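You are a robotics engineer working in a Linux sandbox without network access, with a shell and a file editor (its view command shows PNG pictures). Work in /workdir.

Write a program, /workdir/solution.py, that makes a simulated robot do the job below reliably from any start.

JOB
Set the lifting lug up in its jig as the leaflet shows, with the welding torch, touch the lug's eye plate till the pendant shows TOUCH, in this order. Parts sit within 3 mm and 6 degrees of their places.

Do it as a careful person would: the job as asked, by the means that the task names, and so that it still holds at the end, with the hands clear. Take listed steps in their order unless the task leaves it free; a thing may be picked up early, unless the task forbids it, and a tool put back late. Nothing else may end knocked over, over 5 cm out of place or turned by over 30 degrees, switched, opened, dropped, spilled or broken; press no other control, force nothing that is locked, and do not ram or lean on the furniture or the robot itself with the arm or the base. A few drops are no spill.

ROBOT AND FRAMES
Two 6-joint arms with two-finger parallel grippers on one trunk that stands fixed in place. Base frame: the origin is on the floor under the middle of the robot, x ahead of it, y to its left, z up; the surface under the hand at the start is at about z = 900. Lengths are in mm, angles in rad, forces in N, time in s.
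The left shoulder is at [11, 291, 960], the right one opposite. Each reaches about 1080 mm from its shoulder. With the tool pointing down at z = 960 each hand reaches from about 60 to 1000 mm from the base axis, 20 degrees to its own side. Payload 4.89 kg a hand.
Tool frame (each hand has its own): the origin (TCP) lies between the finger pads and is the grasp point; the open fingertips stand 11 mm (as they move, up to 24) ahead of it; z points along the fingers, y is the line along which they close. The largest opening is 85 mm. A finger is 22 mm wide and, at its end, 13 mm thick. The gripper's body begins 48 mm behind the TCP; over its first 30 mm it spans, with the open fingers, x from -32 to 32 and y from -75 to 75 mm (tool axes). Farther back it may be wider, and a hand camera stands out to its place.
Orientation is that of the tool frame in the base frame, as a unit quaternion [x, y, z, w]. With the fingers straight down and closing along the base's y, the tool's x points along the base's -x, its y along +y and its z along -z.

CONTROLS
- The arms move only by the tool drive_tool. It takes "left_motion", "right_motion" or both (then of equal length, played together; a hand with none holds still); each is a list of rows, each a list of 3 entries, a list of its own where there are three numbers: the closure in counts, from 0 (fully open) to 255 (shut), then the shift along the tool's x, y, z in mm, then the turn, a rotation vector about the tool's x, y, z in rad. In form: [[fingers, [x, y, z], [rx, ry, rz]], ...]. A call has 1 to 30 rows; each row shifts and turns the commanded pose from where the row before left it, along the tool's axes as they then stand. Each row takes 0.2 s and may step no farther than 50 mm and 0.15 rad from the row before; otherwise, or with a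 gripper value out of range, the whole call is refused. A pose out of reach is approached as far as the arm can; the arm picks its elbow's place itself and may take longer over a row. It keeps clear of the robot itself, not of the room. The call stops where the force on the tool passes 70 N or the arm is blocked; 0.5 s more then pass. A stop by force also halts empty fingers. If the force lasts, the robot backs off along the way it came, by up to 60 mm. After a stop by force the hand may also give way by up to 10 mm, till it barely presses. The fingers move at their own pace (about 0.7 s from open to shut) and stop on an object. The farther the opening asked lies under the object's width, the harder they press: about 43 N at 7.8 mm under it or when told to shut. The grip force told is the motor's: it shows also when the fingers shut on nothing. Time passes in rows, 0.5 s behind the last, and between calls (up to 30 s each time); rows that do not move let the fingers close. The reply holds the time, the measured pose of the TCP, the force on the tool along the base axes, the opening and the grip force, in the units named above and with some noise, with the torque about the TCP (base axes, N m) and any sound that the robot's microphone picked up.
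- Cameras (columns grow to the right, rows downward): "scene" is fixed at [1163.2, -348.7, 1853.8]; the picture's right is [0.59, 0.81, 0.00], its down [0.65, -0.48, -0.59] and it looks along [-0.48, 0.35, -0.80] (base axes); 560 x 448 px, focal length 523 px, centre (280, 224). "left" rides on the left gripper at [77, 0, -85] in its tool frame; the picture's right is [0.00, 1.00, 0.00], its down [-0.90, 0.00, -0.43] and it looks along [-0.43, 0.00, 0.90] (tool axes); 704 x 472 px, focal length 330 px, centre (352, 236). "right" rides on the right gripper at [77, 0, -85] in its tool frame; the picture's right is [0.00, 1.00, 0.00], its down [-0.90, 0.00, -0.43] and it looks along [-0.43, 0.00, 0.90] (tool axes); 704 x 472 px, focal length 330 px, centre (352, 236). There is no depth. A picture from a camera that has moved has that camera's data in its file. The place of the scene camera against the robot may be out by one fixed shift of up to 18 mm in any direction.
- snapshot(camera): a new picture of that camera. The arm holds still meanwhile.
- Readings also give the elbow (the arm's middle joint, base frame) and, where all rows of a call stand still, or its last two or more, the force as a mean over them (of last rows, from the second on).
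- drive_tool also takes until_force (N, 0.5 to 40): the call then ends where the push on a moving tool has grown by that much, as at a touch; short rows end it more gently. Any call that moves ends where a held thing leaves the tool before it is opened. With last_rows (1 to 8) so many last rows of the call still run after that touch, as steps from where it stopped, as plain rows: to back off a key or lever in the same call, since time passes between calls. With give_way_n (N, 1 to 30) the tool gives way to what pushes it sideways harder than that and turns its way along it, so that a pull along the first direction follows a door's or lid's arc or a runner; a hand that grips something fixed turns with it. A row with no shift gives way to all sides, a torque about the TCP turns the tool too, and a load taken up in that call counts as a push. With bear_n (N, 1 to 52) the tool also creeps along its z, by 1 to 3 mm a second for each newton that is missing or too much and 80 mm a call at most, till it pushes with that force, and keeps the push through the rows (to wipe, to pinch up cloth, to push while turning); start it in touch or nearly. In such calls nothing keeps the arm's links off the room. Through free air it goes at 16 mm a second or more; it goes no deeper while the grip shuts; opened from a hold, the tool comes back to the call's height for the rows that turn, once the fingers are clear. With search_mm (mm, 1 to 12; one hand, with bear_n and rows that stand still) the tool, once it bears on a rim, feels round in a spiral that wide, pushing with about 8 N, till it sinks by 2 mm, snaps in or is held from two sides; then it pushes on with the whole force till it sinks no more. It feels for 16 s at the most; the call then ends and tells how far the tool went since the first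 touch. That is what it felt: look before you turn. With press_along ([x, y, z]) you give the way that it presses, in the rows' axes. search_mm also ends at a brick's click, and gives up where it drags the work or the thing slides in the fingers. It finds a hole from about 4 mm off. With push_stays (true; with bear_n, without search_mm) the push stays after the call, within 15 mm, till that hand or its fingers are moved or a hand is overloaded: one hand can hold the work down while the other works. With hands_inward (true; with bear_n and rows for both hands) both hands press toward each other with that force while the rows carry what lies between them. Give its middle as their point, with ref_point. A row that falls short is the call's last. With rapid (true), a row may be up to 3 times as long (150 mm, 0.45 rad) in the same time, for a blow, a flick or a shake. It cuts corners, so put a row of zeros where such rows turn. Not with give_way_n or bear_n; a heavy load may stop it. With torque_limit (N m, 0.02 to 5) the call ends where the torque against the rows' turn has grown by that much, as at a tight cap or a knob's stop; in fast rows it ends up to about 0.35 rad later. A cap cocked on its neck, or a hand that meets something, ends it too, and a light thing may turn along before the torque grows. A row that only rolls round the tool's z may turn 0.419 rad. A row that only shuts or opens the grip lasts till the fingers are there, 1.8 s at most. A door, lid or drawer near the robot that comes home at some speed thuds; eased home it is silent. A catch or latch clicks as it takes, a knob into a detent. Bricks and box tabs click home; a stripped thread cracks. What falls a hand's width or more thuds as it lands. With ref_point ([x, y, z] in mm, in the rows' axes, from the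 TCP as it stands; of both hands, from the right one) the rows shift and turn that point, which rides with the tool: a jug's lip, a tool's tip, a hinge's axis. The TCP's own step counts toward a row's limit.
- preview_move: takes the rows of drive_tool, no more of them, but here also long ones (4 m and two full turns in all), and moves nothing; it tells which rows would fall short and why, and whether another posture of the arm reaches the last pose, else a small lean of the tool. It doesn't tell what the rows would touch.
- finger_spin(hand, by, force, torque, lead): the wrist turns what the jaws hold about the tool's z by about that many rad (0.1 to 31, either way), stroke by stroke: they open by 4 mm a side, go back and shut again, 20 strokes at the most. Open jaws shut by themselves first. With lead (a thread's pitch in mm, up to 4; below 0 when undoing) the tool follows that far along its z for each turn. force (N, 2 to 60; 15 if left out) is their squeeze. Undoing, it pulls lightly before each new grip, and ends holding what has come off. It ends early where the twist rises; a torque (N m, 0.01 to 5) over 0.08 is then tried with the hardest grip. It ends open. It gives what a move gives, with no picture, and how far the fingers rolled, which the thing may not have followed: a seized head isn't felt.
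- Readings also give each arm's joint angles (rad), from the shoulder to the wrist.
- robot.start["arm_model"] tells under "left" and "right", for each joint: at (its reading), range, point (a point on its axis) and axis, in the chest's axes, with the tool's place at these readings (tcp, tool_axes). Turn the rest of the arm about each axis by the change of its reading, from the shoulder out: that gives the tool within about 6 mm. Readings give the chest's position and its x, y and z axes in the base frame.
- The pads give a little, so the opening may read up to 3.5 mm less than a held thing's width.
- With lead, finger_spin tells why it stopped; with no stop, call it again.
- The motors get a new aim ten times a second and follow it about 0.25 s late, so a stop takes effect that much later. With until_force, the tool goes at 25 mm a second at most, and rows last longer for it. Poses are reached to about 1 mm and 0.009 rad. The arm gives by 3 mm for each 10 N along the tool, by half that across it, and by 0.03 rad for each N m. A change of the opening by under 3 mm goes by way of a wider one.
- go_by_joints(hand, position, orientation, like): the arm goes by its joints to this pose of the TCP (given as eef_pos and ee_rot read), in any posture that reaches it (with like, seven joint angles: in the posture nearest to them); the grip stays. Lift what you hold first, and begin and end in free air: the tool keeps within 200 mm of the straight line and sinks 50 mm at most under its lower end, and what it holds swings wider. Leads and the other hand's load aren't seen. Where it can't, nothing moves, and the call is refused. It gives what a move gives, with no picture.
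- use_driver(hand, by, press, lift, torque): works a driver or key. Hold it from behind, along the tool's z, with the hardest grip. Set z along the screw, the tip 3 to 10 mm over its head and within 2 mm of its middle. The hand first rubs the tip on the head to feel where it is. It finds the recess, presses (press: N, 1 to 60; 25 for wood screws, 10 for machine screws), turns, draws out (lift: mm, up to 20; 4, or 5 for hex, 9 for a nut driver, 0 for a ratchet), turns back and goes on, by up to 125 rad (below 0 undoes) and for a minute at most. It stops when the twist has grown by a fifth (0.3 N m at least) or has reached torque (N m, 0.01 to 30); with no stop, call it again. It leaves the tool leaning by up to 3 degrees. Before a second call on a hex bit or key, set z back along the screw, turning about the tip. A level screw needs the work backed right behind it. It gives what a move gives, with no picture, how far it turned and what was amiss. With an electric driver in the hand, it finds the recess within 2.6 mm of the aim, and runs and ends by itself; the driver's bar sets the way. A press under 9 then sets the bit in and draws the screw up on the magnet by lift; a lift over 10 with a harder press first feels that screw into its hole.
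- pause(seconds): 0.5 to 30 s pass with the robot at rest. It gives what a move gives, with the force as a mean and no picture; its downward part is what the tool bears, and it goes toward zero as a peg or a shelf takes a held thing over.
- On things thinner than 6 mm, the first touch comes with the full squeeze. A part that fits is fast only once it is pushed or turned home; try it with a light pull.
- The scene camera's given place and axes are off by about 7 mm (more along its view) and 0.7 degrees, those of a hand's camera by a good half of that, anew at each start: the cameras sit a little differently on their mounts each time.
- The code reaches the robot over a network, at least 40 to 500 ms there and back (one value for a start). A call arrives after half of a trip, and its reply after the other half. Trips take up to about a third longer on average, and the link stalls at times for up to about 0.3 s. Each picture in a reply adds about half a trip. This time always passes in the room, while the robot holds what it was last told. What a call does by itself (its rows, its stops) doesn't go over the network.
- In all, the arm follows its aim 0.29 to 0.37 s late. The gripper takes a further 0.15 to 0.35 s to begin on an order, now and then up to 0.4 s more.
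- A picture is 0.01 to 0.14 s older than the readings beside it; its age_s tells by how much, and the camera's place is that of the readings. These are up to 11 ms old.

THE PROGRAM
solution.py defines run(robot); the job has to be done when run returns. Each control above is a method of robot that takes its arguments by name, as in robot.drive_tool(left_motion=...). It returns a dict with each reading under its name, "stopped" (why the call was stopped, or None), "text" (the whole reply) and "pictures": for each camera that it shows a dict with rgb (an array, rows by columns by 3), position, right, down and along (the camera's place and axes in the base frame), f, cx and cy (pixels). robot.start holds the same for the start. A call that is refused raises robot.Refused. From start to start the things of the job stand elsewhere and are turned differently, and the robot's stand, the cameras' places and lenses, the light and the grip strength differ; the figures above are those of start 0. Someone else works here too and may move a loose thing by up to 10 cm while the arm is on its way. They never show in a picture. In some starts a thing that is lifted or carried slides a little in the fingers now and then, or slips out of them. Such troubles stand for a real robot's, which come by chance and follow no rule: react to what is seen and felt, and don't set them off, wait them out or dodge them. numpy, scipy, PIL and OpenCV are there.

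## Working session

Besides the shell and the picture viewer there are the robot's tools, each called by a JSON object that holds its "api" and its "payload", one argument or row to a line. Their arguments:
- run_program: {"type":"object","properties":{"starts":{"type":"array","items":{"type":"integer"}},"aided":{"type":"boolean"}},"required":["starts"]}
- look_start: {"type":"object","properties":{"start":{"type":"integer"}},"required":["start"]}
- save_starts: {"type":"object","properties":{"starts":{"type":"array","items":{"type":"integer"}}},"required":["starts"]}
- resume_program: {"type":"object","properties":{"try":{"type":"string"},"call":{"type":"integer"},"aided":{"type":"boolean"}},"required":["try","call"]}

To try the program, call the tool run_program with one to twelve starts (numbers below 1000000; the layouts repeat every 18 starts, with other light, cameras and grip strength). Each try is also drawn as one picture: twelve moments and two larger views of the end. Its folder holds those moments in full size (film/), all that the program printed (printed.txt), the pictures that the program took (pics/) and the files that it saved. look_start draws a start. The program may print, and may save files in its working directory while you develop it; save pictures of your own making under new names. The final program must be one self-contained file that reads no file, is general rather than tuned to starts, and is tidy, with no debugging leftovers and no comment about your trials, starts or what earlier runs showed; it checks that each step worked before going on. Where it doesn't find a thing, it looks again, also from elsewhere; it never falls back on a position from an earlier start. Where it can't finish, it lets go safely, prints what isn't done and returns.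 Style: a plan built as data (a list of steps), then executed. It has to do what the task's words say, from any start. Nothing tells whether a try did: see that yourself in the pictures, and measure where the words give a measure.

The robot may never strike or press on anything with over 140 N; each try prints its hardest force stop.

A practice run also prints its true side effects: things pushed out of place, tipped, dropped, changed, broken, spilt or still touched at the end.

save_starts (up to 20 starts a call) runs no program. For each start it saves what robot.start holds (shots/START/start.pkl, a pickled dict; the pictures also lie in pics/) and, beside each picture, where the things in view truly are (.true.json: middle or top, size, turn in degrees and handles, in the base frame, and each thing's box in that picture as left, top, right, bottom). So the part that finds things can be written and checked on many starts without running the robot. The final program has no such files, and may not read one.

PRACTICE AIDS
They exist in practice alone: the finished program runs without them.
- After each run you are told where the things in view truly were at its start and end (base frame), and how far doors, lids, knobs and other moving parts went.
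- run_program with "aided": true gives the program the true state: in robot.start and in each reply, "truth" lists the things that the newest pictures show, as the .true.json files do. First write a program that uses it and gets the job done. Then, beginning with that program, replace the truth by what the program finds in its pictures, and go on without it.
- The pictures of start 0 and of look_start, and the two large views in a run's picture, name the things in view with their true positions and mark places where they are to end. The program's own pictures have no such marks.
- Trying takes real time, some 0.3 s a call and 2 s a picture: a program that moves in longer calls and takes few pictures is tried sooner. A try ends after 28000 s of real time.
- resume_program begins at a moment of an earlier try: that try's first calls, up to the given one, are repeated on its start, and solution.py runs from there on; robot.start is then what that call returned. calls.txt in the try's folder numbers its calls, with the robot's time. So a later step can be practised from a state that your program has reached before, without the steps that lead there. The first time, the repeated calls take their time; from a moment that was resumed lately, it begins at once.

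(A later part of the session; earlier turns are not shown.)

{"api": "run_program", "payload": {
  "starts": [3,42,43],
  "aided": true
}}

```text
start 3: the program ran to its end; ended at 516 s after 206 calls; force stops 0; side effects: none; picture: runs/026_start3/film.png
truly, at the start (base frame, mm): lug jig middle [535.0, 115.0, 946.0], turned -90.0 degrees; slotted pad middle [456.0, -146.0, 912.0], turned -179.0 degrees; eye plate middle [583.0, -205.0, 949.0], turned -90.0 degrees; gusset middle [583.0, -52.0, 929.0], turned 0.0 degrees; gusset middle [583.0, -112.0, 929.0], turned 0.0 degrees; locating pin middle [511.0, -215.0, 930.0], turned -90.0 degrees; welding torch middle [904.0, 188.0, 917.0], turned 118.0 degrees; parts board middle [535.0, -150.0, 915.0], turned -90.0 degrees; arc enable button middle [682.0, -224.0, 961.0], slid to -0.0 (shut 0.0, open 2.0); clear button middle [683.0, -259.0, 963.0], slid to -0.0 (shut 0.0, open 2.0)
truly, at the end (base frame, mm): lug jig middle [535.0, 115.0, 946.0], turned -90.0 degrees; slotted pad middle [525.0, 115.0, 920.0], turned 90.0 degrees; eye plate middle [525.0, 115.0, 955.0], turned -90.0 degrees; gusset middle [510.0, 115.0, 936.0], turned 180.0 degrees; gusset middle [541.0, 115.0, 936.0], turned 0.0 degrees; locating pin middle [548.0, 115.0, 972.0], turned -90.0 degrees; welding torch middle [639.0, 146.0, 1063.0], turned 79.0 degrees; torch nozzle middle [500.0, 90.0, 1110.0], turned 79.0 degrees; torch trigger middle [648.0, 143.0, 1063.0], turned to -0.0 degrees (shut 0.0, open 9.0); upright steel tab middle [732.0, 245.0, 929.0], turned -90.0 degrees; steel base plate middle [691.0, 253.0, 905.0], turned -90.0 degrees; parts board middle [535.0, -150.0, 915.0], turned -90.0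 degrees; red welding magnet middle [780.0, 282.0, 943.0], turned 0.0 degrees; arc enable button middle [682.0, -224.0, 961.0], slid to -0.0 (shut 0.0, open 2.0); voltage trim knob middle [722.0, -214.0, 971.0], turned to -0.0 degrees (shut -90.0, open 90.0); short stop pin middle [679.0, 370.0, 910.0], turned -90.0 degrees
truly, parts that move: arc enable button slides from 0 (shut) to 2 (open) mm: -0 at the start, -0 to -0 on the way, -0 at the end; clear button slides from 0 (shut) to 2 (open) mm: -0 at the start, -0 to -0 on the way, -0 at the end; voltage trim knob turns from -90 (shut) to 90 (open) degrees: -0 at the start, -0 to -0 on the way, -0 at the end; gas test button slides from 0 (shut) to 2 (open) mm: -0 at the start, -0 to -0 on the way, -0 at the end; pendant power switch turns from -12 (shut) to 12 (open) degrees: 12 at the start, 12 to 12 on the way, 12 at the end; wire jog button slides from 0 (shut) to 2 (open) mm: -0 at the start, -0 to -0 on the way, -0 at the end; jog direction switch turns from -12 (shut) to 12 (open) degrees: -12 at the start, -12 to -12 on the way, -12 at the end; emergency stop button slides from 0 (shut) to 5 (open) mm: 0 at the start, 0 to 0 on the way, 0 at the end
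trouble (take the torch): the torch was not seen in the hand
trouble (take the torch): the torch was not seen in the hand
trouble (take the torch): the torch was not seen in the hand
trouble (take the torch): the torch was not seen in the hand
not done: take the torch; touch the eye plate till the pendant shows TOUCH; put the torch back; look the lug over and take the hands clear
calls 206 pics 49 real 856 cpu 117

start 42: the program ran to its end; ended at 210 s after 77 calls; force stops 0; side effects: none; picture: runs/026_start42/film.png
truly, at the start (base frame, mm): lug jig middle [545.0, 154.0, 946.0], turned 117.0 degrees; slotted pad middle [472.0, -17.0, 920.0], turned 93.0 degrees; eye plate middle [583.0, -155.0, 949.0], turned -90.0 degrees; gusset middle [583.0, -2.0, 929.0], turned 0.0 degrees; gusset middle [583.0, -62.0, 929.0], turned 0.0 degrees; locating pin middle [511.0, -164.0, 930.0], turned -90.0 degrees; welding torch middle [904.0, 238.0, 917.0], turned 118.0 degrees; parts board middle [535.0, -100.0, 915.0], turned -90.0 degrees; arc enable button middle [682.0, -174.0, 961.0], slid to -0.0 (shut 0.0, open 2.0); clear button middle [683.0, -209.0, 963.0], slid to -0.0 (shut 0.0, open 2.0); gas test button middle [685.0, -244.0, 961.0], slid to -0.0 (shut 0.0, open 2.0); wire jog button middle [686.0, -279.0, 961.0], slid to -0.0 (shut 0.0, open 2.0); voltage trim knob middle [722.0, -164.0, 971.0], turned to -0.0 degrees (shut -90.0, open 90.0); jog direction switch middle [727.0, -280.0, 964.0], turned to -12.0 degrees (shut -12.0, open 12.0); control pendant middle [731.0, -225.0, 933.0], turned -88.0 degrees; pendant power switch middle [762.0, -164.0, 964.0], turned to 12.0 degrees (shut -12.0, open 12.0)
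truly, at the end (base frame, mm): lug jig middle [545.0, 154.0, 946.0], turned 117.0 degrees; slotted pad middle [554.0, 159.0, 920.0], turned 117.0 degrees; eye plate middle [633.0, 180.0, 912.0], turned 79.0 degrees; gusset middle [583.0, -2.0, 929.0], turned 0.0 degrees; gusset middle [583.0, -62.0, 929.0], turned 0.0 degrees; locating pin middle [511.0, -164.0, 930.0], turned -90.0 degrees; welding torch middle [904.0, 238.0, 917.0], turned 118.0 degrees; parts board middle [535.0, -100.0, 915.0], turned -90.0 degrees; arc enable button middle [682.0, -174.0, 961.0], slid to -0.0 (shut 0.0, open 2.0); clear button middle [683.0, -209.0, 963.0], slid to -0.0 (shut 0.0, open 2.0); voltage trim knob middle [722.0, -164.0, 971.0], turned to -0.0 degrees (shut -90.0, open 90.0); gas test button middle [685.0, -244.0, 961.0], slid to -0.0 (shut 0.0, open 2.0); pendant power switch middle [762.0, -164.0, 964.0], turned to 12.0 degrees (shut -12.0, open 12.0); wire jog button middle [686.0, -279.0, 961.0], slid to -0.0 (shut 0.0, open 2.0); control pendant middle [731.0, -225.0, 933.0], turned -88.0 degrees; jog direction switch middle [727.0, -280.0, 964.0], turned to -12.0 degrees (shut -12.0, open 12.0)
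truly, parts that move: arc enable button slides from 0 (shut) to 2 (open) mm: -0 at the start, -0 to -0 on the way, -0 at the end; clear button slides from 0 (shut) to 2 (open) mm: -0 at the start, -0 to -0 on the way, -0 at the end; gas test button slides from 0 (shut) to 2 (open) mm: -0 at the start, -0 to -0 on the way, -0 at the end; wire jog button slides from 0 (shut) to 2 (open) mm: -0 at the start, -0 to -0 on the way, -0 at the end; voltage trim knob turns from -90 (shut) to 90 (open) degrees: -0 at the start, -0 to -0 on the way, -0 at the end; jog direction switch turns from -12 (shut) to 12 (open) degrees: -12 at the start, -12 to -12 on the way, -12 at the end; pendant power switch turns from -12 (shut) to 12 (open) degrees: 12 at the start, 12 to 12 on the way, 12 at the end; emergency stop button slides from 0 (shut) to 5 (open) mm: 0 at the start, 0 to 0 on the way, 0 at the end
trouble (stand the eye plate in the long slot): the thing slipped out of the fingers
trouble (stand the eye plate in the long slot): the eye plate was not found
trouble (stand the eye plate in the long slot): the eye plate was not found
trouble (stand the eye plate in the long slot): the eye plate was not found
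not done: stand the eye plate in the long slot; stand a gusset between the eye plate and the post; stand a gusset on the other side; push the pin through the eye plate and the post; take the torch; touch the eye plate till the pendant shows TOUCH; put the torch back; look the lug over and take the hands clear
calls 77 pics 20 real 391 cpu 79

start 43: the program ran to its end; ended at 203 s after 77 calls; force stops 0; side effects: none; picture: runs/026_start43/film.png
truly, at the start (base frame, mm): lug jig middle [467.0, 39.0, 946.0], turned 165.0 degrees; slotted pad middle [410.0, -163.0, 920.0], turned -43.0 degrees; eye plate middle [533.0, -305.0, 949.0], turned -90.0 degrees; gusset middle [533.0, -152.0, 929.0], turned 0.0 degrees; gusset middle [533.0, -212.0, 929.0], turned 0.0 degrees; locating pin middle [461.0, -315.0, 930.0], turned -90.0 degrees; welding torch middle [854.0, 88.0, 917.0], turned 118.0 degrees; clear button middle [633.0, -359.0, 963.0], slid to -0.0 (shut 0.0, open 2.0); arc enable button middle [632.0, -324.0, 961.0], slid to -0.0 (shut 0.0, open 2.0); gas test button middle [635.0, -394.0, 961.0], slid to -0.0 (shut 0.0, open 2.0); wire jog button middle [636.0, -429.0, 961.0], slid to -0.0 (shut 0.0, open 2.0); voltage trim knob middle [672.0, -314.0, 971.0], turned to -0.0 degrees (shut -90.0, open 90.0); parts board middle [485.0, -250.0, 915.0], turned -90.0 degrees; jog direction switch middle [677.0, -431.0, 964.0], turned to -12.0 degrees (shut -12.0, open 12.0); control pendant middle [681.0, -375.0, 933.0], turned -88.0 degrees; emergency stop button middle [712.0, -429.0, 979.0], slid to 0.0 (shut 0.0, open 5.0)
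truly, at the end (base frame, mm): lug jig middle [467.0, 39.0, 946.0], turned 165.0 degrees; slotted pad middle [470.0, 49.0, 920.0], turned 165.0 degrees; eye plate middle [602.0, -267.0, 907.0], turned -62.0 degrees; gusset middle [531.0, -152.0, 929.0], turned 0.0 degrees; gusset middle [531.0, -212.0, 929.0], turned 0.0 degrees; locating pin middle [459.0, -314.0, 930.0], turned -90.0 degrees; welding torch middle [854.0, 88.0, 917.0], turned 118.0 degrees; parts board middle [482.0, -250.0, 915.0], turned -90.0 degrees; arc enable button middle [632.0, -324.0, 961.0], slid to -0.0 (shut 0.0, open 2.0); clear button middle [633.0, -359.0, 963.0], slid to -0.0 (shut 0.0, open 2.0); voltage trim knob middle [672.0, -314.0, 971.0], turned to -0.0 degrees (shut -90.0, open 90.0); gas test button middle [635.0, -394.0, 961.0], slid to -0.0 (shut 0.0, open 2.0); wire jog button middle [636.0, -429.0, 961.0], slid to -0.0 (shut 0.0, open 2.0); pendant power switch middle [712.0, -314.0, 964.0], turned to 12.0 degrees (shut -12.0, open 12.0); control pendant middle [681.0, -375.0, 933.0], turned -88.0 degrees; jog direction switch middle [677.0, -431.0, 964.0], turned to -12.0 degrees (shut -12.0, open 12.0)
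truly, parts that move: clear button slides from 0 (shut) to 2 (open) mm: -0 at the start, -0 to -0 on the way, -0 at the end; arc enable button slides from 0 (shut) to 2 (open) mm: -0 at the start, -0 to -0 on the way, -0 at the end; gas test button slides from 0 (shut) to 2 (open) mm: -0 at the start, -0 to -0 on the way, -0 at the end; wire jog button slides from 0 (shut) to 2 (open) mm: -0 at the start, -0 to -0 on the way, -0 at the end; voltage trim knob turns from -90 (shut) to 90 (open) degrees: -0 at the start, -0 to -0 on the way, -0 at the end; jog direction switch turns from -12 (shut) to 12 (open) degrees: -12 at the start, -12 to -12 on the way, -12 at the end; emergency stop button slides from 0 (shut) to 5 (open) mm: 0 at the start, 0 to 0 on the way, 0 at the end; pendant power switch turns from -12 (shut) to 12 (open) degrees: 12 at the start, 12 to 12 on the way, 12 at the end
trouble (stand the eye plate in the long slot): the thing slipped out of the fingers
trouble (stand the eye plate in the long slot): the eye plate was not found
trouble (stand the eye plate in the long slot): the eye plate was not found
trouble (stand the eye plate in the long slot): the eye plate was not found
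not done: stand the eye plate in the long slot; stand a gusset between the eye plate and the post; stand a gusset on the other side; push the pin through the eye plate and the post; take the torch; touch the eye plate till the pendant shows TOUCH; put the torch back; look the lug over and take the hands clear
calls 77 pics 20 real 368 cpu 87
```

```bash
cd /workdir; ls; ls dev; wc -l dev/p*.py
```

```text
dev
pics
runs
shots
solution.py
start0
arm.py
build.sh
cal0.py
cal1.py
dbg.py
ds.py
ed.py
exp_handover.py
holds.py
lib0.py
lib1.py
meas.py
mk.sh
mock.py
mont.py
p1_geo.py
p2_vision.py
p3_motion.py
p4_cell.py
p5_steps.py
p6_torch.py
p7_plan.py
resume.sh
rv.py
vt.py
x18.npy
x5.npy
x6.npy
  233 dev/p1_geo.py
  256 dev/p2_vision.py
  212 dev/p3_motion.py
  194 dev/p4_cell.py
  232 dev/p5_steps.py
  181 dev/p6_torch.py
   35 dev/p7_plan.py
 1343 total
```

```bash
cd /workdir; cat dev/p1_geo.py dev/p2_vision.py
```

```text
"""Sets a lifting lug up in its jig and touches its eye plate with the welding torch.

Things are found by fitting edge models to the hand cameras' pictures; the cameras are
calibrated on the holes of the bench. Lengths are in mm, angles in degrees, forces in N.
A pose is a 4 x 4 matrix in the base frame.
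"""
import itertools
from collections import Counter, namedtuple
from functools import lru_cache

import cv2
import numpy as np
from numpy.linalg import inv, norm
from scipy.optimize import least_squares
from scipy.spatial import ConvexHull
from scipy.spatial.transform import Rotation


class Failed(Exception):
    """A step did not work out."""


# ---------------------------------------------------------------- geometry

def pose(x=0.0, y=0.0, z=0.0, yaw=0.0, pitch=0.0, roll=0.0):
    T = np.eye(4)
    T[:3, :3] = Rotation.from_euler("ZYX", [yaw, pitch, roll], degrees=True).as_matrix()
    T[:3, 3] = x, y, z
    return T


def twist(v):
    """The pose of a shift and a rotation vector (rad)."""
    T = np.eye(4)
    T[:3, :3] = Rotation.from_rotvec(v[3:]).as_matrix()
    T[:3, 3] = v[:3]
    return T


def untwist(T):
    return np.r_[T[:3, 3], Rotation.from_matrix(T[:3, :3]).as_rotvec()]


def put(T, points):
    return np.asarray(points, float) @ T[:3, :3].T + T[:3, 3]


def placed(T, point):
    """T's attitude at another point."""
    T = T.copy()
    T[:3, 3] = point
    return T


def shifted(T, by):
    return placed(T, T[:3, 3] + by)


def between(A, B, share):
    return A @ twist(untwist(inv(A) @ B) * share)


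def apart(A, B):
    """Distance and angle between two poses."""
    v = untwist(inv(A) @ B)
    return norm(v[:3]), np.degrees(norm(v[3:]))


def heading(v):
    return np.degrees(np.arctan2(v[1], v[0]))


def unit(v):
    return v / (norm(v, axis=-1, keepdims=True) + 1e-12)


def box(xs, ys, zs):
    return np.array(list(itertools.product(xs, ys, zs)), float)


def circle(r, x=0.0, y=0.0, n=20, start=0, end=360):
    a = np.radians(np.linspace(start, end, n, endpoint=end - start < 360))
    return np.c_[x + r * np.cos(a), y + r * np.sin(a)]


def rectangle(length, width, x=0.0, y=0.0):
    return np.array([[1, 1], [-1, 1], [-1, -1], [1, -1]]) * [length / 2, width / 2] + [x, y]


def prism(outline, axis, *levels):
    """A flat outline set at each of these levels along an axis."""
    return np.vstack([np.insert(np.array(outline, float), axis, v, axis=1) for v in levels])


def rod(a, b, ra, rb=None):
    """A cylinder or cone from a to b."""
    a, b = np.array(a, float), np.array(b, float)
    across = np.linalg.svd((b - a)[None])[2][1:]
    ring = circle(1.0, n=24) @ across
    return np.vstack([a + ra * ring, b + (rb or ra) * ring])


class Shape:
    """Convex solids with openings, kept as face planes and as points along the edges.

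    An opening is an outline, the axis that it goes through and its two levels on that axis.
    Of rounded solids only the flanks are looked for, of hidden ones nothing.
    """

    def __init__(self, solids, openings=(), rounded=(), hidden=(), step=3.0):
        self.hulls, self.corners, edges = [], [], []
        for k, points in enumerate([*solids, *rounded, *hidden]):
            hull = ConvexHull(points)
            self.hulls.append(np.unique(hull.equations.round(6), axis=0))
            self.corners.append(points[hull.vertices])
            normals = hull.equations[:, :3]
            for i, (face, neighbours) in enumerate(zip(hull.simplices, hull.neighbors)):
                for corner, j in enumerate(neighbours):
                    bend = normals[i] @ normals[j]
                    if j > i and bend < 0.9999:
                        shown = k < len(solids) + (bend > 0.8) * len(rounded)
                        edges.append((*points[np.delete(face, corner)], normals[i], normals[j], shown))
        for outline, axis, levels in openings:
            for side, level in zip((-1, 1), levels):
                rim, out = prism(outline, axis, level), side * np.eye(3)[axis]
                edges += [(a, b, out, 0 * out, True) for a, b in zip(rim, np.roll(rim, 1, 0))]
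        rows = []
        for a, b, n1, n2, shown in edges:
            length = norm(b - a)
            n = int(np.ceil(length / step))
            rows += [np.r_[a + (b - a) * (i + 0.5) / n, (b - a) / length, n1, n2, shown * length / n]
                     for i in range(n)]
        self.points, self.along, self.n1, self.n2, length = np.split(np.array(rows), [3, 6, 9, 12], 1)
        self.length = length[:, 0]
        self.sharp = (self.n1 * self.n2).sum(1) < 0.8
        self.skin = np.vstack([self.points, *self.corners])
        self.middle = (self.skin.min(0) + self.skin.max(0)) / 2
        self.radius = norm(self.skin - self.middle, axis=1).max()

    def distance(self, points):
        """How far each point is outside the shape (at least)."""
        return np.min([(points @ h[:, :3].T + h[:, 3]).max(1) for h in self.hulls], axis=0)

    def hides(self, points, eye):
        """Which of the points the shape hides from the eye."""
        rays = unit(eye - points)
        reach = norm(eye - points, axis=1)
        hit = np.zeros(len(points), bool)
        for h in self.hulls:
            rate = rays @ h[:, :3].T + 1e-9
            t = -(points @ h[:, :3].T + h[:, 3]) / rate
            enter = np.where(rate < 0, t, 0.0).max(1).clip(0)
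            leave = np.where(rate > 0, t, np.inf).min(1)
            hit |= np.minimum(leave, reach) - enter > 0.3
        return hit


def clearance(bodies, obstacles, enough=30.0):
    """The smallest gap between two lists of (shape, pose)."""
    gap = enough
    for (a, A), (b, B) in itertools.product(bodies, obstacles):
        if norm(put(A, a.middle) - put(B, b.middle)) - a.radius - b.radius < gap:
            for p, q, T in ((a, b, inv(B) @ A), (b, a, inv(A) @ B)):
                points = put(T, p.skin)
                near = ((points > q.skin.min(0) - gap) & (points < q.skin.max(0) + gap)).all(1)
                if near.any():
                    gap = min(gap, q.distance(points[near]).min())
    return gap


# ---------------------------------------------------------------- the things

BENCH = 900.0
HOLE_PITCH = 50.8
UP = np.array([0.0, 0.0, 1.0])

JIG = Shape([box((-80, 80), (-65, 65), (2, 15.3)), box((-18, 18), (36, 56), (15.3, 92.3))]
            + [np.vstack([rod((x, -10, 15.3), (x, -10, 25), 5), rod((x, -10, 25), (x, -10, 30), 3.3)])
               for x in (-38, 38)], [(circle(8.3, 0, 72.5), 1, (36, 56))])
PAD = Shape([box((-50, 50), (-28, 28), (-4, 4))],
            [(o, 2, (-4, 4)) for o in (circle(5.2, -38), circle(5.2, 38), rectangle(24.4, 6.6),
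                                       rectangle(5.4, 12.4, 0, -15), rectangle(5.4, 12.4, 0, 15))])
# The upright plates have their origin in the middle of the shoulder, the pin under its head.
EYE = Shape([prism([(-26, 0), (26, 0), *circle(22, 0, 48, 13, 0, 180)], 1, -3, 3),
             box((-12, 12), (-3, 3), (-7.6, 0))], [(circle(8.3, 0, 48), 1, (-3, 3))], step=2)
GUSSET = Shape([prism([(-11.5, 0), (11.5, 0), (11.5, 12), (-1.5, 30), (-11.5, 30)], 1, -2.5, 2.5),
                box((-6, 6), (-2.5, 2.5), (-7.6, 0))], step=1.5)
PIN = Shape([np.vstack([rod((-21.8, 0, 0), (-19.8, 0, 0), 12, 14), rod((-19.8, 0, 0), (0, 0, 0), 14)]),
             np.vstack([rod((0, 0, 0), (74, 0, 0), 8), rod((74, 0, 0), (78, 0, 0), 8, 5.6)])])
BOARD = Shape([box((-130, 130), (-85, 85), (0, 8))]
              + [box((x - 4, x + 4), (-75, -5), (8, 16)) for x in (-95, -45)]
              + [box((23, 87), ys, (8, 26)) for ys in ((34, 44.3), (51.7, 62))]
              + [box(xs, (32, 64), (8, 22)) for xs in ((-111.5, -101.2), (-94.8, -41.2), (-34.8, -24.5))],
              hidden=[box((50, 80), (y - 4, y + 4), (8, 29)) for y in (-35, -4)], step=4)
PENDANT = Shape([box((-77, 77), (-60, 60), (0, 60))], [(rectangle(60, 17, -4, 6), 2, (0, 67))],
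                hidden=[rod((54, 42, 60), (54, 42, 88), 17)], step=4)
LEAFLET = Shape([prism([(-96, 0), (-93, 0), (56, 263), (53, 265)], 0, -210, 210),
                 box((-210, 210), (-93, 94), (0, 3))]
                + [prism([(-91, 3), (85, 3), (21, 202)], 0, x - 1.5, x + 1.5) for x in (-125, 125)], step=6)
ANGLE = Shape([box((-110, 94), (-79, -3), (0, 9.5)),
               prism([*circle(29, 91, 29, 7, -90, 90), *circle(29, -91, 29, 7, 90, 270)], 1, -3, 3)],
              hidden=[box((-46, -28), (3, 92), (0, 87)), rod((-125, -53, 0), (-125, -53, 43), 13)], step=5)

# The torch lies along x from its handle, with the neck bent toward y.
WIRE_TIP = np.array([-233.2, 80.5, 0.0])
TORCH = Shape([np.vstack([rod((-175.6, 22.7, 0), (-207.4, 54.6, 0), 12), rod((-207.4, 54.6, 0), (-227.2, 74.5, 0), 8.5)])],
              rounded=[rod((-85, 0, 0), (70, 0, 0), 17.5), rod((-85, 0, 0), (-103, 0, 0), 11.7),
                       rod((-103, 0, 0), (-142, 0, 0), 8), rod((-142, 0, 0), (-157, 5, 0), 8),
                       rod((-157, 5, 0), (-175.6, 22.7, 0), 8)],
              hidden=[box((-75, -20), (15, 29), (-7, 7)), rod((70, 0, 0), (135, 0, 0), 14)])
NOZZLE = Shape([rod((-175.6, 22.7, 0), WIRE_TIP, 12, 8)])
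DISPLAY = Shape([box((-34, 26), (-2.5, 14.5), (66, 67))])
TABLE = Shape([box((250, 1300), (-700, 900), (-40, 0))], step=2000)


def finger_reach(width):
    """How far the fingertips stand ahead of the TCP at this opening."""
    return np.sqrt(57.15 ** 2 - (width / 2 - 5) ** 2) - 32.1


@lru_cache(None)
def gripper(width):
    tip, y = finger_reach(width), width / 2
    side = [prism([(y, tip), (y + 7, tip), (y + 13, tip - 7), (y + 13, tip - 38), (y, tip - 38)], 0, -11, 11),
            prism([(y + 6, tip - 38), (y + 30, tip - 38), (75, -36), (75, -95), (y + 6, tip - 58)], 0, -14, 14),
            prism([(y - 1, tip - 47), (y + 12, tip - 41), (y + 14, tip - 52), (20, -70), (5, -65)], 0, -20, 20),
            box((-17, 17), (55, 75), (-95, -36))]
    body = [np.vstack([box((-14, 14), (-38, 38), (-48,)), box((-39, 39), (-44, 44), (-100, -150))]),
            box((-57, -32), (-19, 19), (-130, -85))]
    return Shape(side + [s * [1, -1, 1] for s in side] + body, step=5)


CAMERA_BODY = Shape([box((36, 100), (-24, 24), (-117, -81))], step=5)


# ---------------------------------------------------------------- seeing

# How far an edge is looked for in the rounds of a fit (pixels), by how well the thing's place is known.
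NEAR = (4, 3, 2, 2, 1.5)
MIDDLING = (6, *NEAR)
FAR = (10, 8, *MIDDLING)


class View:
    """A picture with its camera; mount is the camera's correction, shared by its pictures."""

    def __init__(self, picture, mount, hiders):
        self.rgb = np.ascontiguousarray(picture["rgb"], np.uint8)
        self.f = picture["f"]
        self.centre = np.array([picture["cx"], picture["cy"]]) - 0.5
        self.size = np.array(self.rgb.shape[1::-1])
        self.given = np.eye(4)
        axes = np.array([picture[k] for k in ("right", "down", "along")], float).T
        self.given[:3] = np.c_[Rotation.from_matrix(axes).as_matrix(), picture["position"]]
        self.mount, self.hiders = mount, hiders
        self.soft = cv2.GaussianBlur(self.rgb.astype(np.float32) + 30, (0, 0), 0.7)

    def camera(self):
        return self.given @ twist(self.mount)

    def project(self, points):
        q = put(inv(self.camera()), points)
        return q[..., :2] / np.maximum(q[..., 2:], 1.0) * self.f + self.centre

    def ray(self, pixels):
        flat = (np.asarray(pixels, float) - self.centre) / self.f
        return np.insert(flat, 2, 1.0, axis=-1) @ self.camera()[:3, :3].T

    def on_level(self, pixels, z):
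        eye, rays = self.camera()[:3, 3], self.ray(pixels)
        return eye + rays * (z - eye[2]) / np.minimum(rays[..., 2:], -1e-3)

    def inside(self, pixels, margin=3):
        return ((pixels > margin) & (pixels < self.size - 1 - margin)).all(-1)

    def sees(self, points, others=()):
        eye, seen = self.camera()[:3, 3], self.inside(self.project(points))
        for shape, T in [*self.hiders, *others]:
            if seen.any():
                seen[seen] = ~shape.hides(put(inv(T), points[seen]), put(inv(T), eye))
        return seen

    def edges(self, shape, T, others=()):
        """The shape's visible edge points, their pixels, normals and lengths in the picture."""
        to_eye = put(inv(T), self.camera()[:3, 3]) - shape.points
        front1, front2 = (shape.n1 * to_eye).sum(1) > 0, (shape.n2 * to_eye).sum(1) > 0
        shown = ((front1 != front2) | (shape.sharp & front1)) & (shape.length > 0)
        shown[shown] = self.sees(put(T, shape.points[shown]), [(shape, T), *others])
        points = shape.points[shown]
        pixels = self.project(put(T, points))
        along = self.project(put(T, points + shape.along[shown])) - pixels
        return points, pixels, unit(along[:, ::-1] * [-1, 1]), norm(along, axis=1) * shape.length[shown]

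    def grain(self, blur):
        """The direction of the picture's edges, as a field of doubled angles."""
        gx, gy = (cv2.Sobel(self.soft, -1, *d, scale=1 / 8) / self.soft for d in ((1, 0), (0, 1)))
        xx, yy, xy = (gx * gx).mean(2), (gy * gy).mean(2), (gx * gy).mean(2)
        field = np.dstack([xx - yy, 2 * xy]) / (xx + yy + 0.025 ** 2)[..., None]
        return cv2.GaussianBlur(field, (0, 0), blur)

    def coloured(self, colour):
        """The pixels of this colour, measured against the picture's usual colour."""
        rgb = self.soft - 29
        lit = rgb[abs(rgb.mean(2) - 140) < 80]
        cast = np.median(lit / lit.mean(1, keepdims=True), axis=0)
        hue, saturation, value = cv2.split(cv2.cvtColor(rgb / cast, cv2.COLOR_RGB2HSV))
        low, high = colour.hue
        mask = ((hue - low) % 360 <= high - low) & (saturation >= colour.vivid) & (value > colour.bright)
        return cv2.morphologyEx(np.uint8(mask), cv2.MORPH_OPEN, np.ones((5, 5)))


def sample(image, pixels):
    flat = pixels.reshape(-1, 2).astype(np.float32)
    rows = np.resize(flat, (len(flat) // 1024 + 1, 1024, 2))
    values = cv2.remap(image, rows, None, cv2.INTER_LINEAR, borderMode=cv2.BORDER_REPLICATE)
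    return values.reshape(-1, *image.shape[2:])[:len(flat)].reshape(*pixels.shape[:-1], *image.shape[2:])


def nearest_edges(view, pixels, normals, reach):
    """How far along each normal the likeliest edge lies (pixels), and how clear it is (0 to 1)."""
    t = np.arange(-reach - 1, reach + 1.1, 0.5)
    line = pixels[:, None] + t[:, None] * normals[:, None]
    aside = normals[:, None, ::-1] * [-0.7, 0.7]
    profile = (sample(view.soft, line + aside) + sample(view.soft, line - aside)) / 2
    slope = norm(profile[:, 2:] - profile[:, :-2], axis=2) / norm(profile.mean(1), axis=1)[:, None]
    before, here, after, t = slope[:, :-2], slope[:, 1:-1], slope[:, 2:], t[2:-2]
    clear = here ** 2 / (here ** 2 + 0.025 ** 2) * ((here >= before) & (here > after))
    best = np.arange(len(pixels)), (clear * here ** 0.3 * np.exp(-0.5 * (t / reach) ** 2)).argmax(1)
    fine = (after - before)[best] / np.maximum((2 * here - before - after)[best], 1e-6) / 4
    return t[best[1]] + fine.clip(-0.3, 0.3), clear[best]


def fit(shape, T, views, slack, others=(), reaches=MIDDLING):
    """Moves the shape onto the pictures' edges; slack is how far it may be off along and about
    its axes. Gives the pose and the share of its edges that were found."""
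    start, score = T, 0.0
    slack = np.r_[slack[:3], np.radians(slack[3:])] + 1e-5
    nudges = np.diag([0.1] * 3 + [1e-3] * 3)
    for reach in reaches:
        rows = []
        for view in views:
            points, pixels, normals, length = view.edges(shape, T, others)
            if len(points):
                moved = [((view.project(put(T @ twist(n), points)) - pixels) * normals).sum(1) / n.sum()
                         for n in nudges]
                rows.append(np.column_stack([*moved, *nearest_edges(view, pixels, normals, reach), length]))
        if not rows:
            return T, 0.0
        rows = np.vstack(rows)
        J, (off, clear, length) = rows[:, :6], rows[:, 6:].T
        step, gone = np.zeros(6), untwist(inv(start) @ T)
        for scale in np.linspace(reach, reach / 3, 5):
            w = clear * length / 8 / (1 + ((off - J @ step) / scale) ** 2) ** 2
            step = np.linalg.solve((J.T * w) @ J + np.diag(slack ** -2), J.T @ (w * off) - gone / slack ** 2)
        T = T @ twist(step)
        score = (clear * np.exp(-0.5 * (off - J @ step) ** 2)) @ length / (length.sum() + 20)
    return T, score


def best_fit(shape, guesses, views, slack, others=(), reaches=MIDDLING):
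    return max((fit(shape, T, views, slack, others, reaches) for T in guesses), key=lambda f: f[1])


def search(shape, view, places, attitudes, step, keep=5):
    """The poses, of all these places and attitudes, that lie best on the picture's edges."""
    camera, found = view.camera(), []
    field = view.grain(0.4 * step * view.f / norm(places.mean(0) - camera[:3, 3]))
    field[[0, -1]] = field[:, [0, -1]] = 0
    cells = np.unique((places[:, :2] - places[:, :2].min(0)) // 180, axis=0, return_inverse=True)[1].ravel()
    for cell, attitude in itertools.product(range(cells.max() + 1), attitudes):
        group = places[cells == cell]
        points, _, normals, length = view.edges(shape, shifted(attitude, group.mean(0)))
        if len(points) < 12:
            continue
        pick = np.searchsorted(length.cumsum(), (np.arange(90) + 0.5) / 90 * length.sum())
        nx, ny = normals[pick].T
        x, y, z = (np.float32(put(inv(camera), group).T)[..., None]
                   + np.float32(put(attitude, points[pick]) @ camera[:3, :3]).T[:, None])
        u, v = (np.float32(q / z.clip(1) * view.f + c) for q, c in zip((x, y), view.centre))
        match = cv2.remap(field, u, v, cv2.INTER_LINEAR).reshape(len(group), -1)
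        scores = match @ np.c_[nx * nx - ny * ny, 2 * nx * ny].ravel() * np.sqrt(length.sum())
        found.append((scores.max(), shifted(attitude, group[scores.argmax()])))
    best = []
    for _, T in sorted(found, key=lambda f: -f[0]):
        if len(best) < keep and all(np.hypot(*apart(T, other)) > 15 for other in best):
            best.append(T)
    return best


def bench_holes(view):
    """The pixels of the middles of the round holes in the bench."""
    grey = view.soft.mean(2)
    corner = view.on_level(view.centre, BENCH) - [330, 330, 0]
    ground = corner + 1.5 * np.dstack([*np.mgrid[:440, :440], np.zeros((440, 440))])
    flat = np.log(sample(grey, view.project(ground)))
    spokes, t = prism(circle(1.0, n=24), 2, 0.0), np.linspace(-3, 3, 25)
    solve = np.linalg.pinv(np.c_[spokes[:, :2], np.ones(24)])
    r, holes = 1.5 * np.hypot(*np.mgrid[-9:10, -9:10]), []
    for radius in (4.1, 8.5):
        disc, ring = (np.float32(m / m.sum()) for m in (r < radius - 0.5, abs(r - radius - 3.5) < 1.5))
        rim = cv2.filter2D(flat, -1, ring)
        spread = np.sqrt(abs(cv2.filter2D(flat * flat, -1, ring) - rim * rim))
        dark = rim - cv2.filter2D(flat, -1, disc) - 3 * spread
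        middles = ground[(dark == cv2.dilate(dark, np.ones((11, 11)))) & (dark > 0.12)]
        if not len(middles):
            continue
        for _ in range(3):
            pixels = view.project(middles[:, None, None] + spokes[:, None] * (radius + t)[:, None])
            rise = np.gradient(sample(grey, pixels), axis=2)
            w = (rise - 0.6 * rise.max(2, keepdims=True)).clip(0) + 1e-9
            edge = (w * t).sum(2) / w.sum(2)
            change = edge @ solve.T
            middles[:, :2] += change[:, :2]
        ragged = (edge - change[:, :2] @ spokes[:, :2].T).std(1)
        good = (ragged < 0.3) & (abs(change[:, 2]) < 1.2) & view.inside(pixels).all((1, 2))
        holes += list(view.project(middles[good]))
    return np.reshape(holes, (-1, 2))


def calibrate(sightings, grid=None):
    """Corrects a camera's mount so that the holes in its pictures fall on one square grid.
    Gives the grid's pose, which is also fitted unless it is given."""
    sightings = [(view, holes) for view, holes in sightings if len(holes) > 3]
    if not sightings:
        raise Failed("the holes of the bench were not seen")
    mount, known = sightings[0][0].mount, grid is not None
    if not known:
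        view, holes = max(sightings, key=lambda s: len(s[1]))
        points = view.on_level(holes, BENCH)
        phase = lambda yaw: np.exp(2j * np.pi * put(pose(yaw=-yaw), points)[:, :2] / HOLE_PITCH).mean(0)
        yaw = max(np.arange(-45, 45, 0.5), key=lambda a: abs(phase(a)).sum())
        grid = pose(yaw=yaw) @ pose(*np.angle(phase(yaw)) * HOLE_PITCH / 2 / np.pi, BENCH)
        grid = grid @ pose(*np.round(put(inv(grid), points.mean(0)) / HOLE_PITCH) * HOLE_PITCH)
    prior = np.array([8, 8, 8, 0.02, 0.02, 0.02] + ([1e-3] * 3 + [1e-6] if known else [30, 30, 1, 0.1]))
    x = np.r_[mount, 0, 0, 0, 0]
    moved = lambda v: grid @ twist(np.r_[v[6:9], 0, 0, v[9]])

    def misses(v):
        mount[:] = v[:6]
        return np.concatenate([(view.project(put(moved(v), n)) - holes).ravel()
                               for (view, holes), n in zip(sightings, nodes)] + [0.2 * v / prior])

    for scale in (3.0, 1.0, 0.4):
        nodes = [np.round(put(inv(moved(x)), view.on_level(holes, BENCH)) / HOLE_PITCH) * HOLE_PITCH
                 for view, holes in sightings]
        x = least_squares(misses, x, loss="cauchy", f_scale=scale, x_scale=prior).x
    if np.median(abs(misses(x))) > 0.8:
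        raise Failed("the camera could not be calibrated on the bench")
    return moved(x)


def turns(step, span=360, **lean):
    return [pose(yaw=yaw, **lean) for yaw in np.arange(0, span, step)]


Colour = namedtuple("Colour", "hue vivid bright")
YELLOW, WOOD, GREEN = Colour((42, 66), 0.45, 60), Colour((22, 55), 0.1, 110), Colour((60, 100), 0.5, 50)
COPPER, BLUISH, PALE = Colour((15, 40), 0.4, 60), Colour((200, 235), 0.18, 70), Colour((0, 360), 0.0, 130)

# How to find a thing: a point of it with its colour and height over the bench, the attitudes and the
# spacing of the places that are tried, how far these may be off, and the score that is asked.
Kind = namedtuple("Kind", "shape point colour height attitudes step slack good")
FLAT = (6, 6, 0.3, 0.05, 0.05, 6)
TIPPED = turns(8, 180) + turns(8, roll=27) + turns(8, pitch=18)
KINDS = {
    "jig": Kind(JIG, (0, 46, 92), YELLOW, 92, turns(5), 5, FLAT, 0.62),
    "board": Kind(BOARD, (0, 45, 8), WOOD, 8, turns(4), 6, FLAT, 0.5),
    "pendant": Kind(PENDANT, (-4, 6, 67), GREEN, 67, turns(5), 5, FLAT, 0.55),
    "torch": Kind(TORCH, (-208, 54, 0), COPPER, 17, turns(3), 4, (6, 6, 1, 3, 1, 6), 0.55),
    "leaflet": Kind(LEAFLET, (170, 40, 3), PALE, 3, turns(5), 12, (12, 12, 0.3, 0.05, 0.05, 4), 0.45),
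    "steel angle": Kind(ANGLE, (0, -40, 9), BLUISH, 9, turns(5), 8, FLAT, 0.55),
    "pad": Kind(PAD, (22, 0, 4), BLUISH, 20, TIPPED, 4, (6, 6, 8, 15, 15, 6), 0.6),
}


def find(kind, views, level, others=(), near=None):
    """The best poses of a thing in these pictures, with their scores. It is searched for in the first."""
    view = views[0]
    mask = cv2.dilate(view.coloured(kind.colour), np.ones((7, 7)))
    places = view.on_level(np.argwhere(mask)[:, ::-1], level + kind.height)
    middle, radius = near or (view.camera()[:3, 3], 550)
    places = places[norm((places - middle)[:, :2], axis=1) < radius]
    if not len(places):
        return []
    places[:, :2] = np.round(places[:, :2] / kind.step) * kind.step
    attitudes = [A @ pose(*np.negative(kind.point)) for A in kind.attitudes]
    guesses = search(kind.shape, view, np.unique(places.round(3), axis=0), attitudes, kind.step)
    reaches = (kind.step + 2, 5, *NEAR)
    return sorted((fit(kind.shape, T, views, kind.slack, others, reaches) for T in guesses), key=lambda f: -f[1])
```

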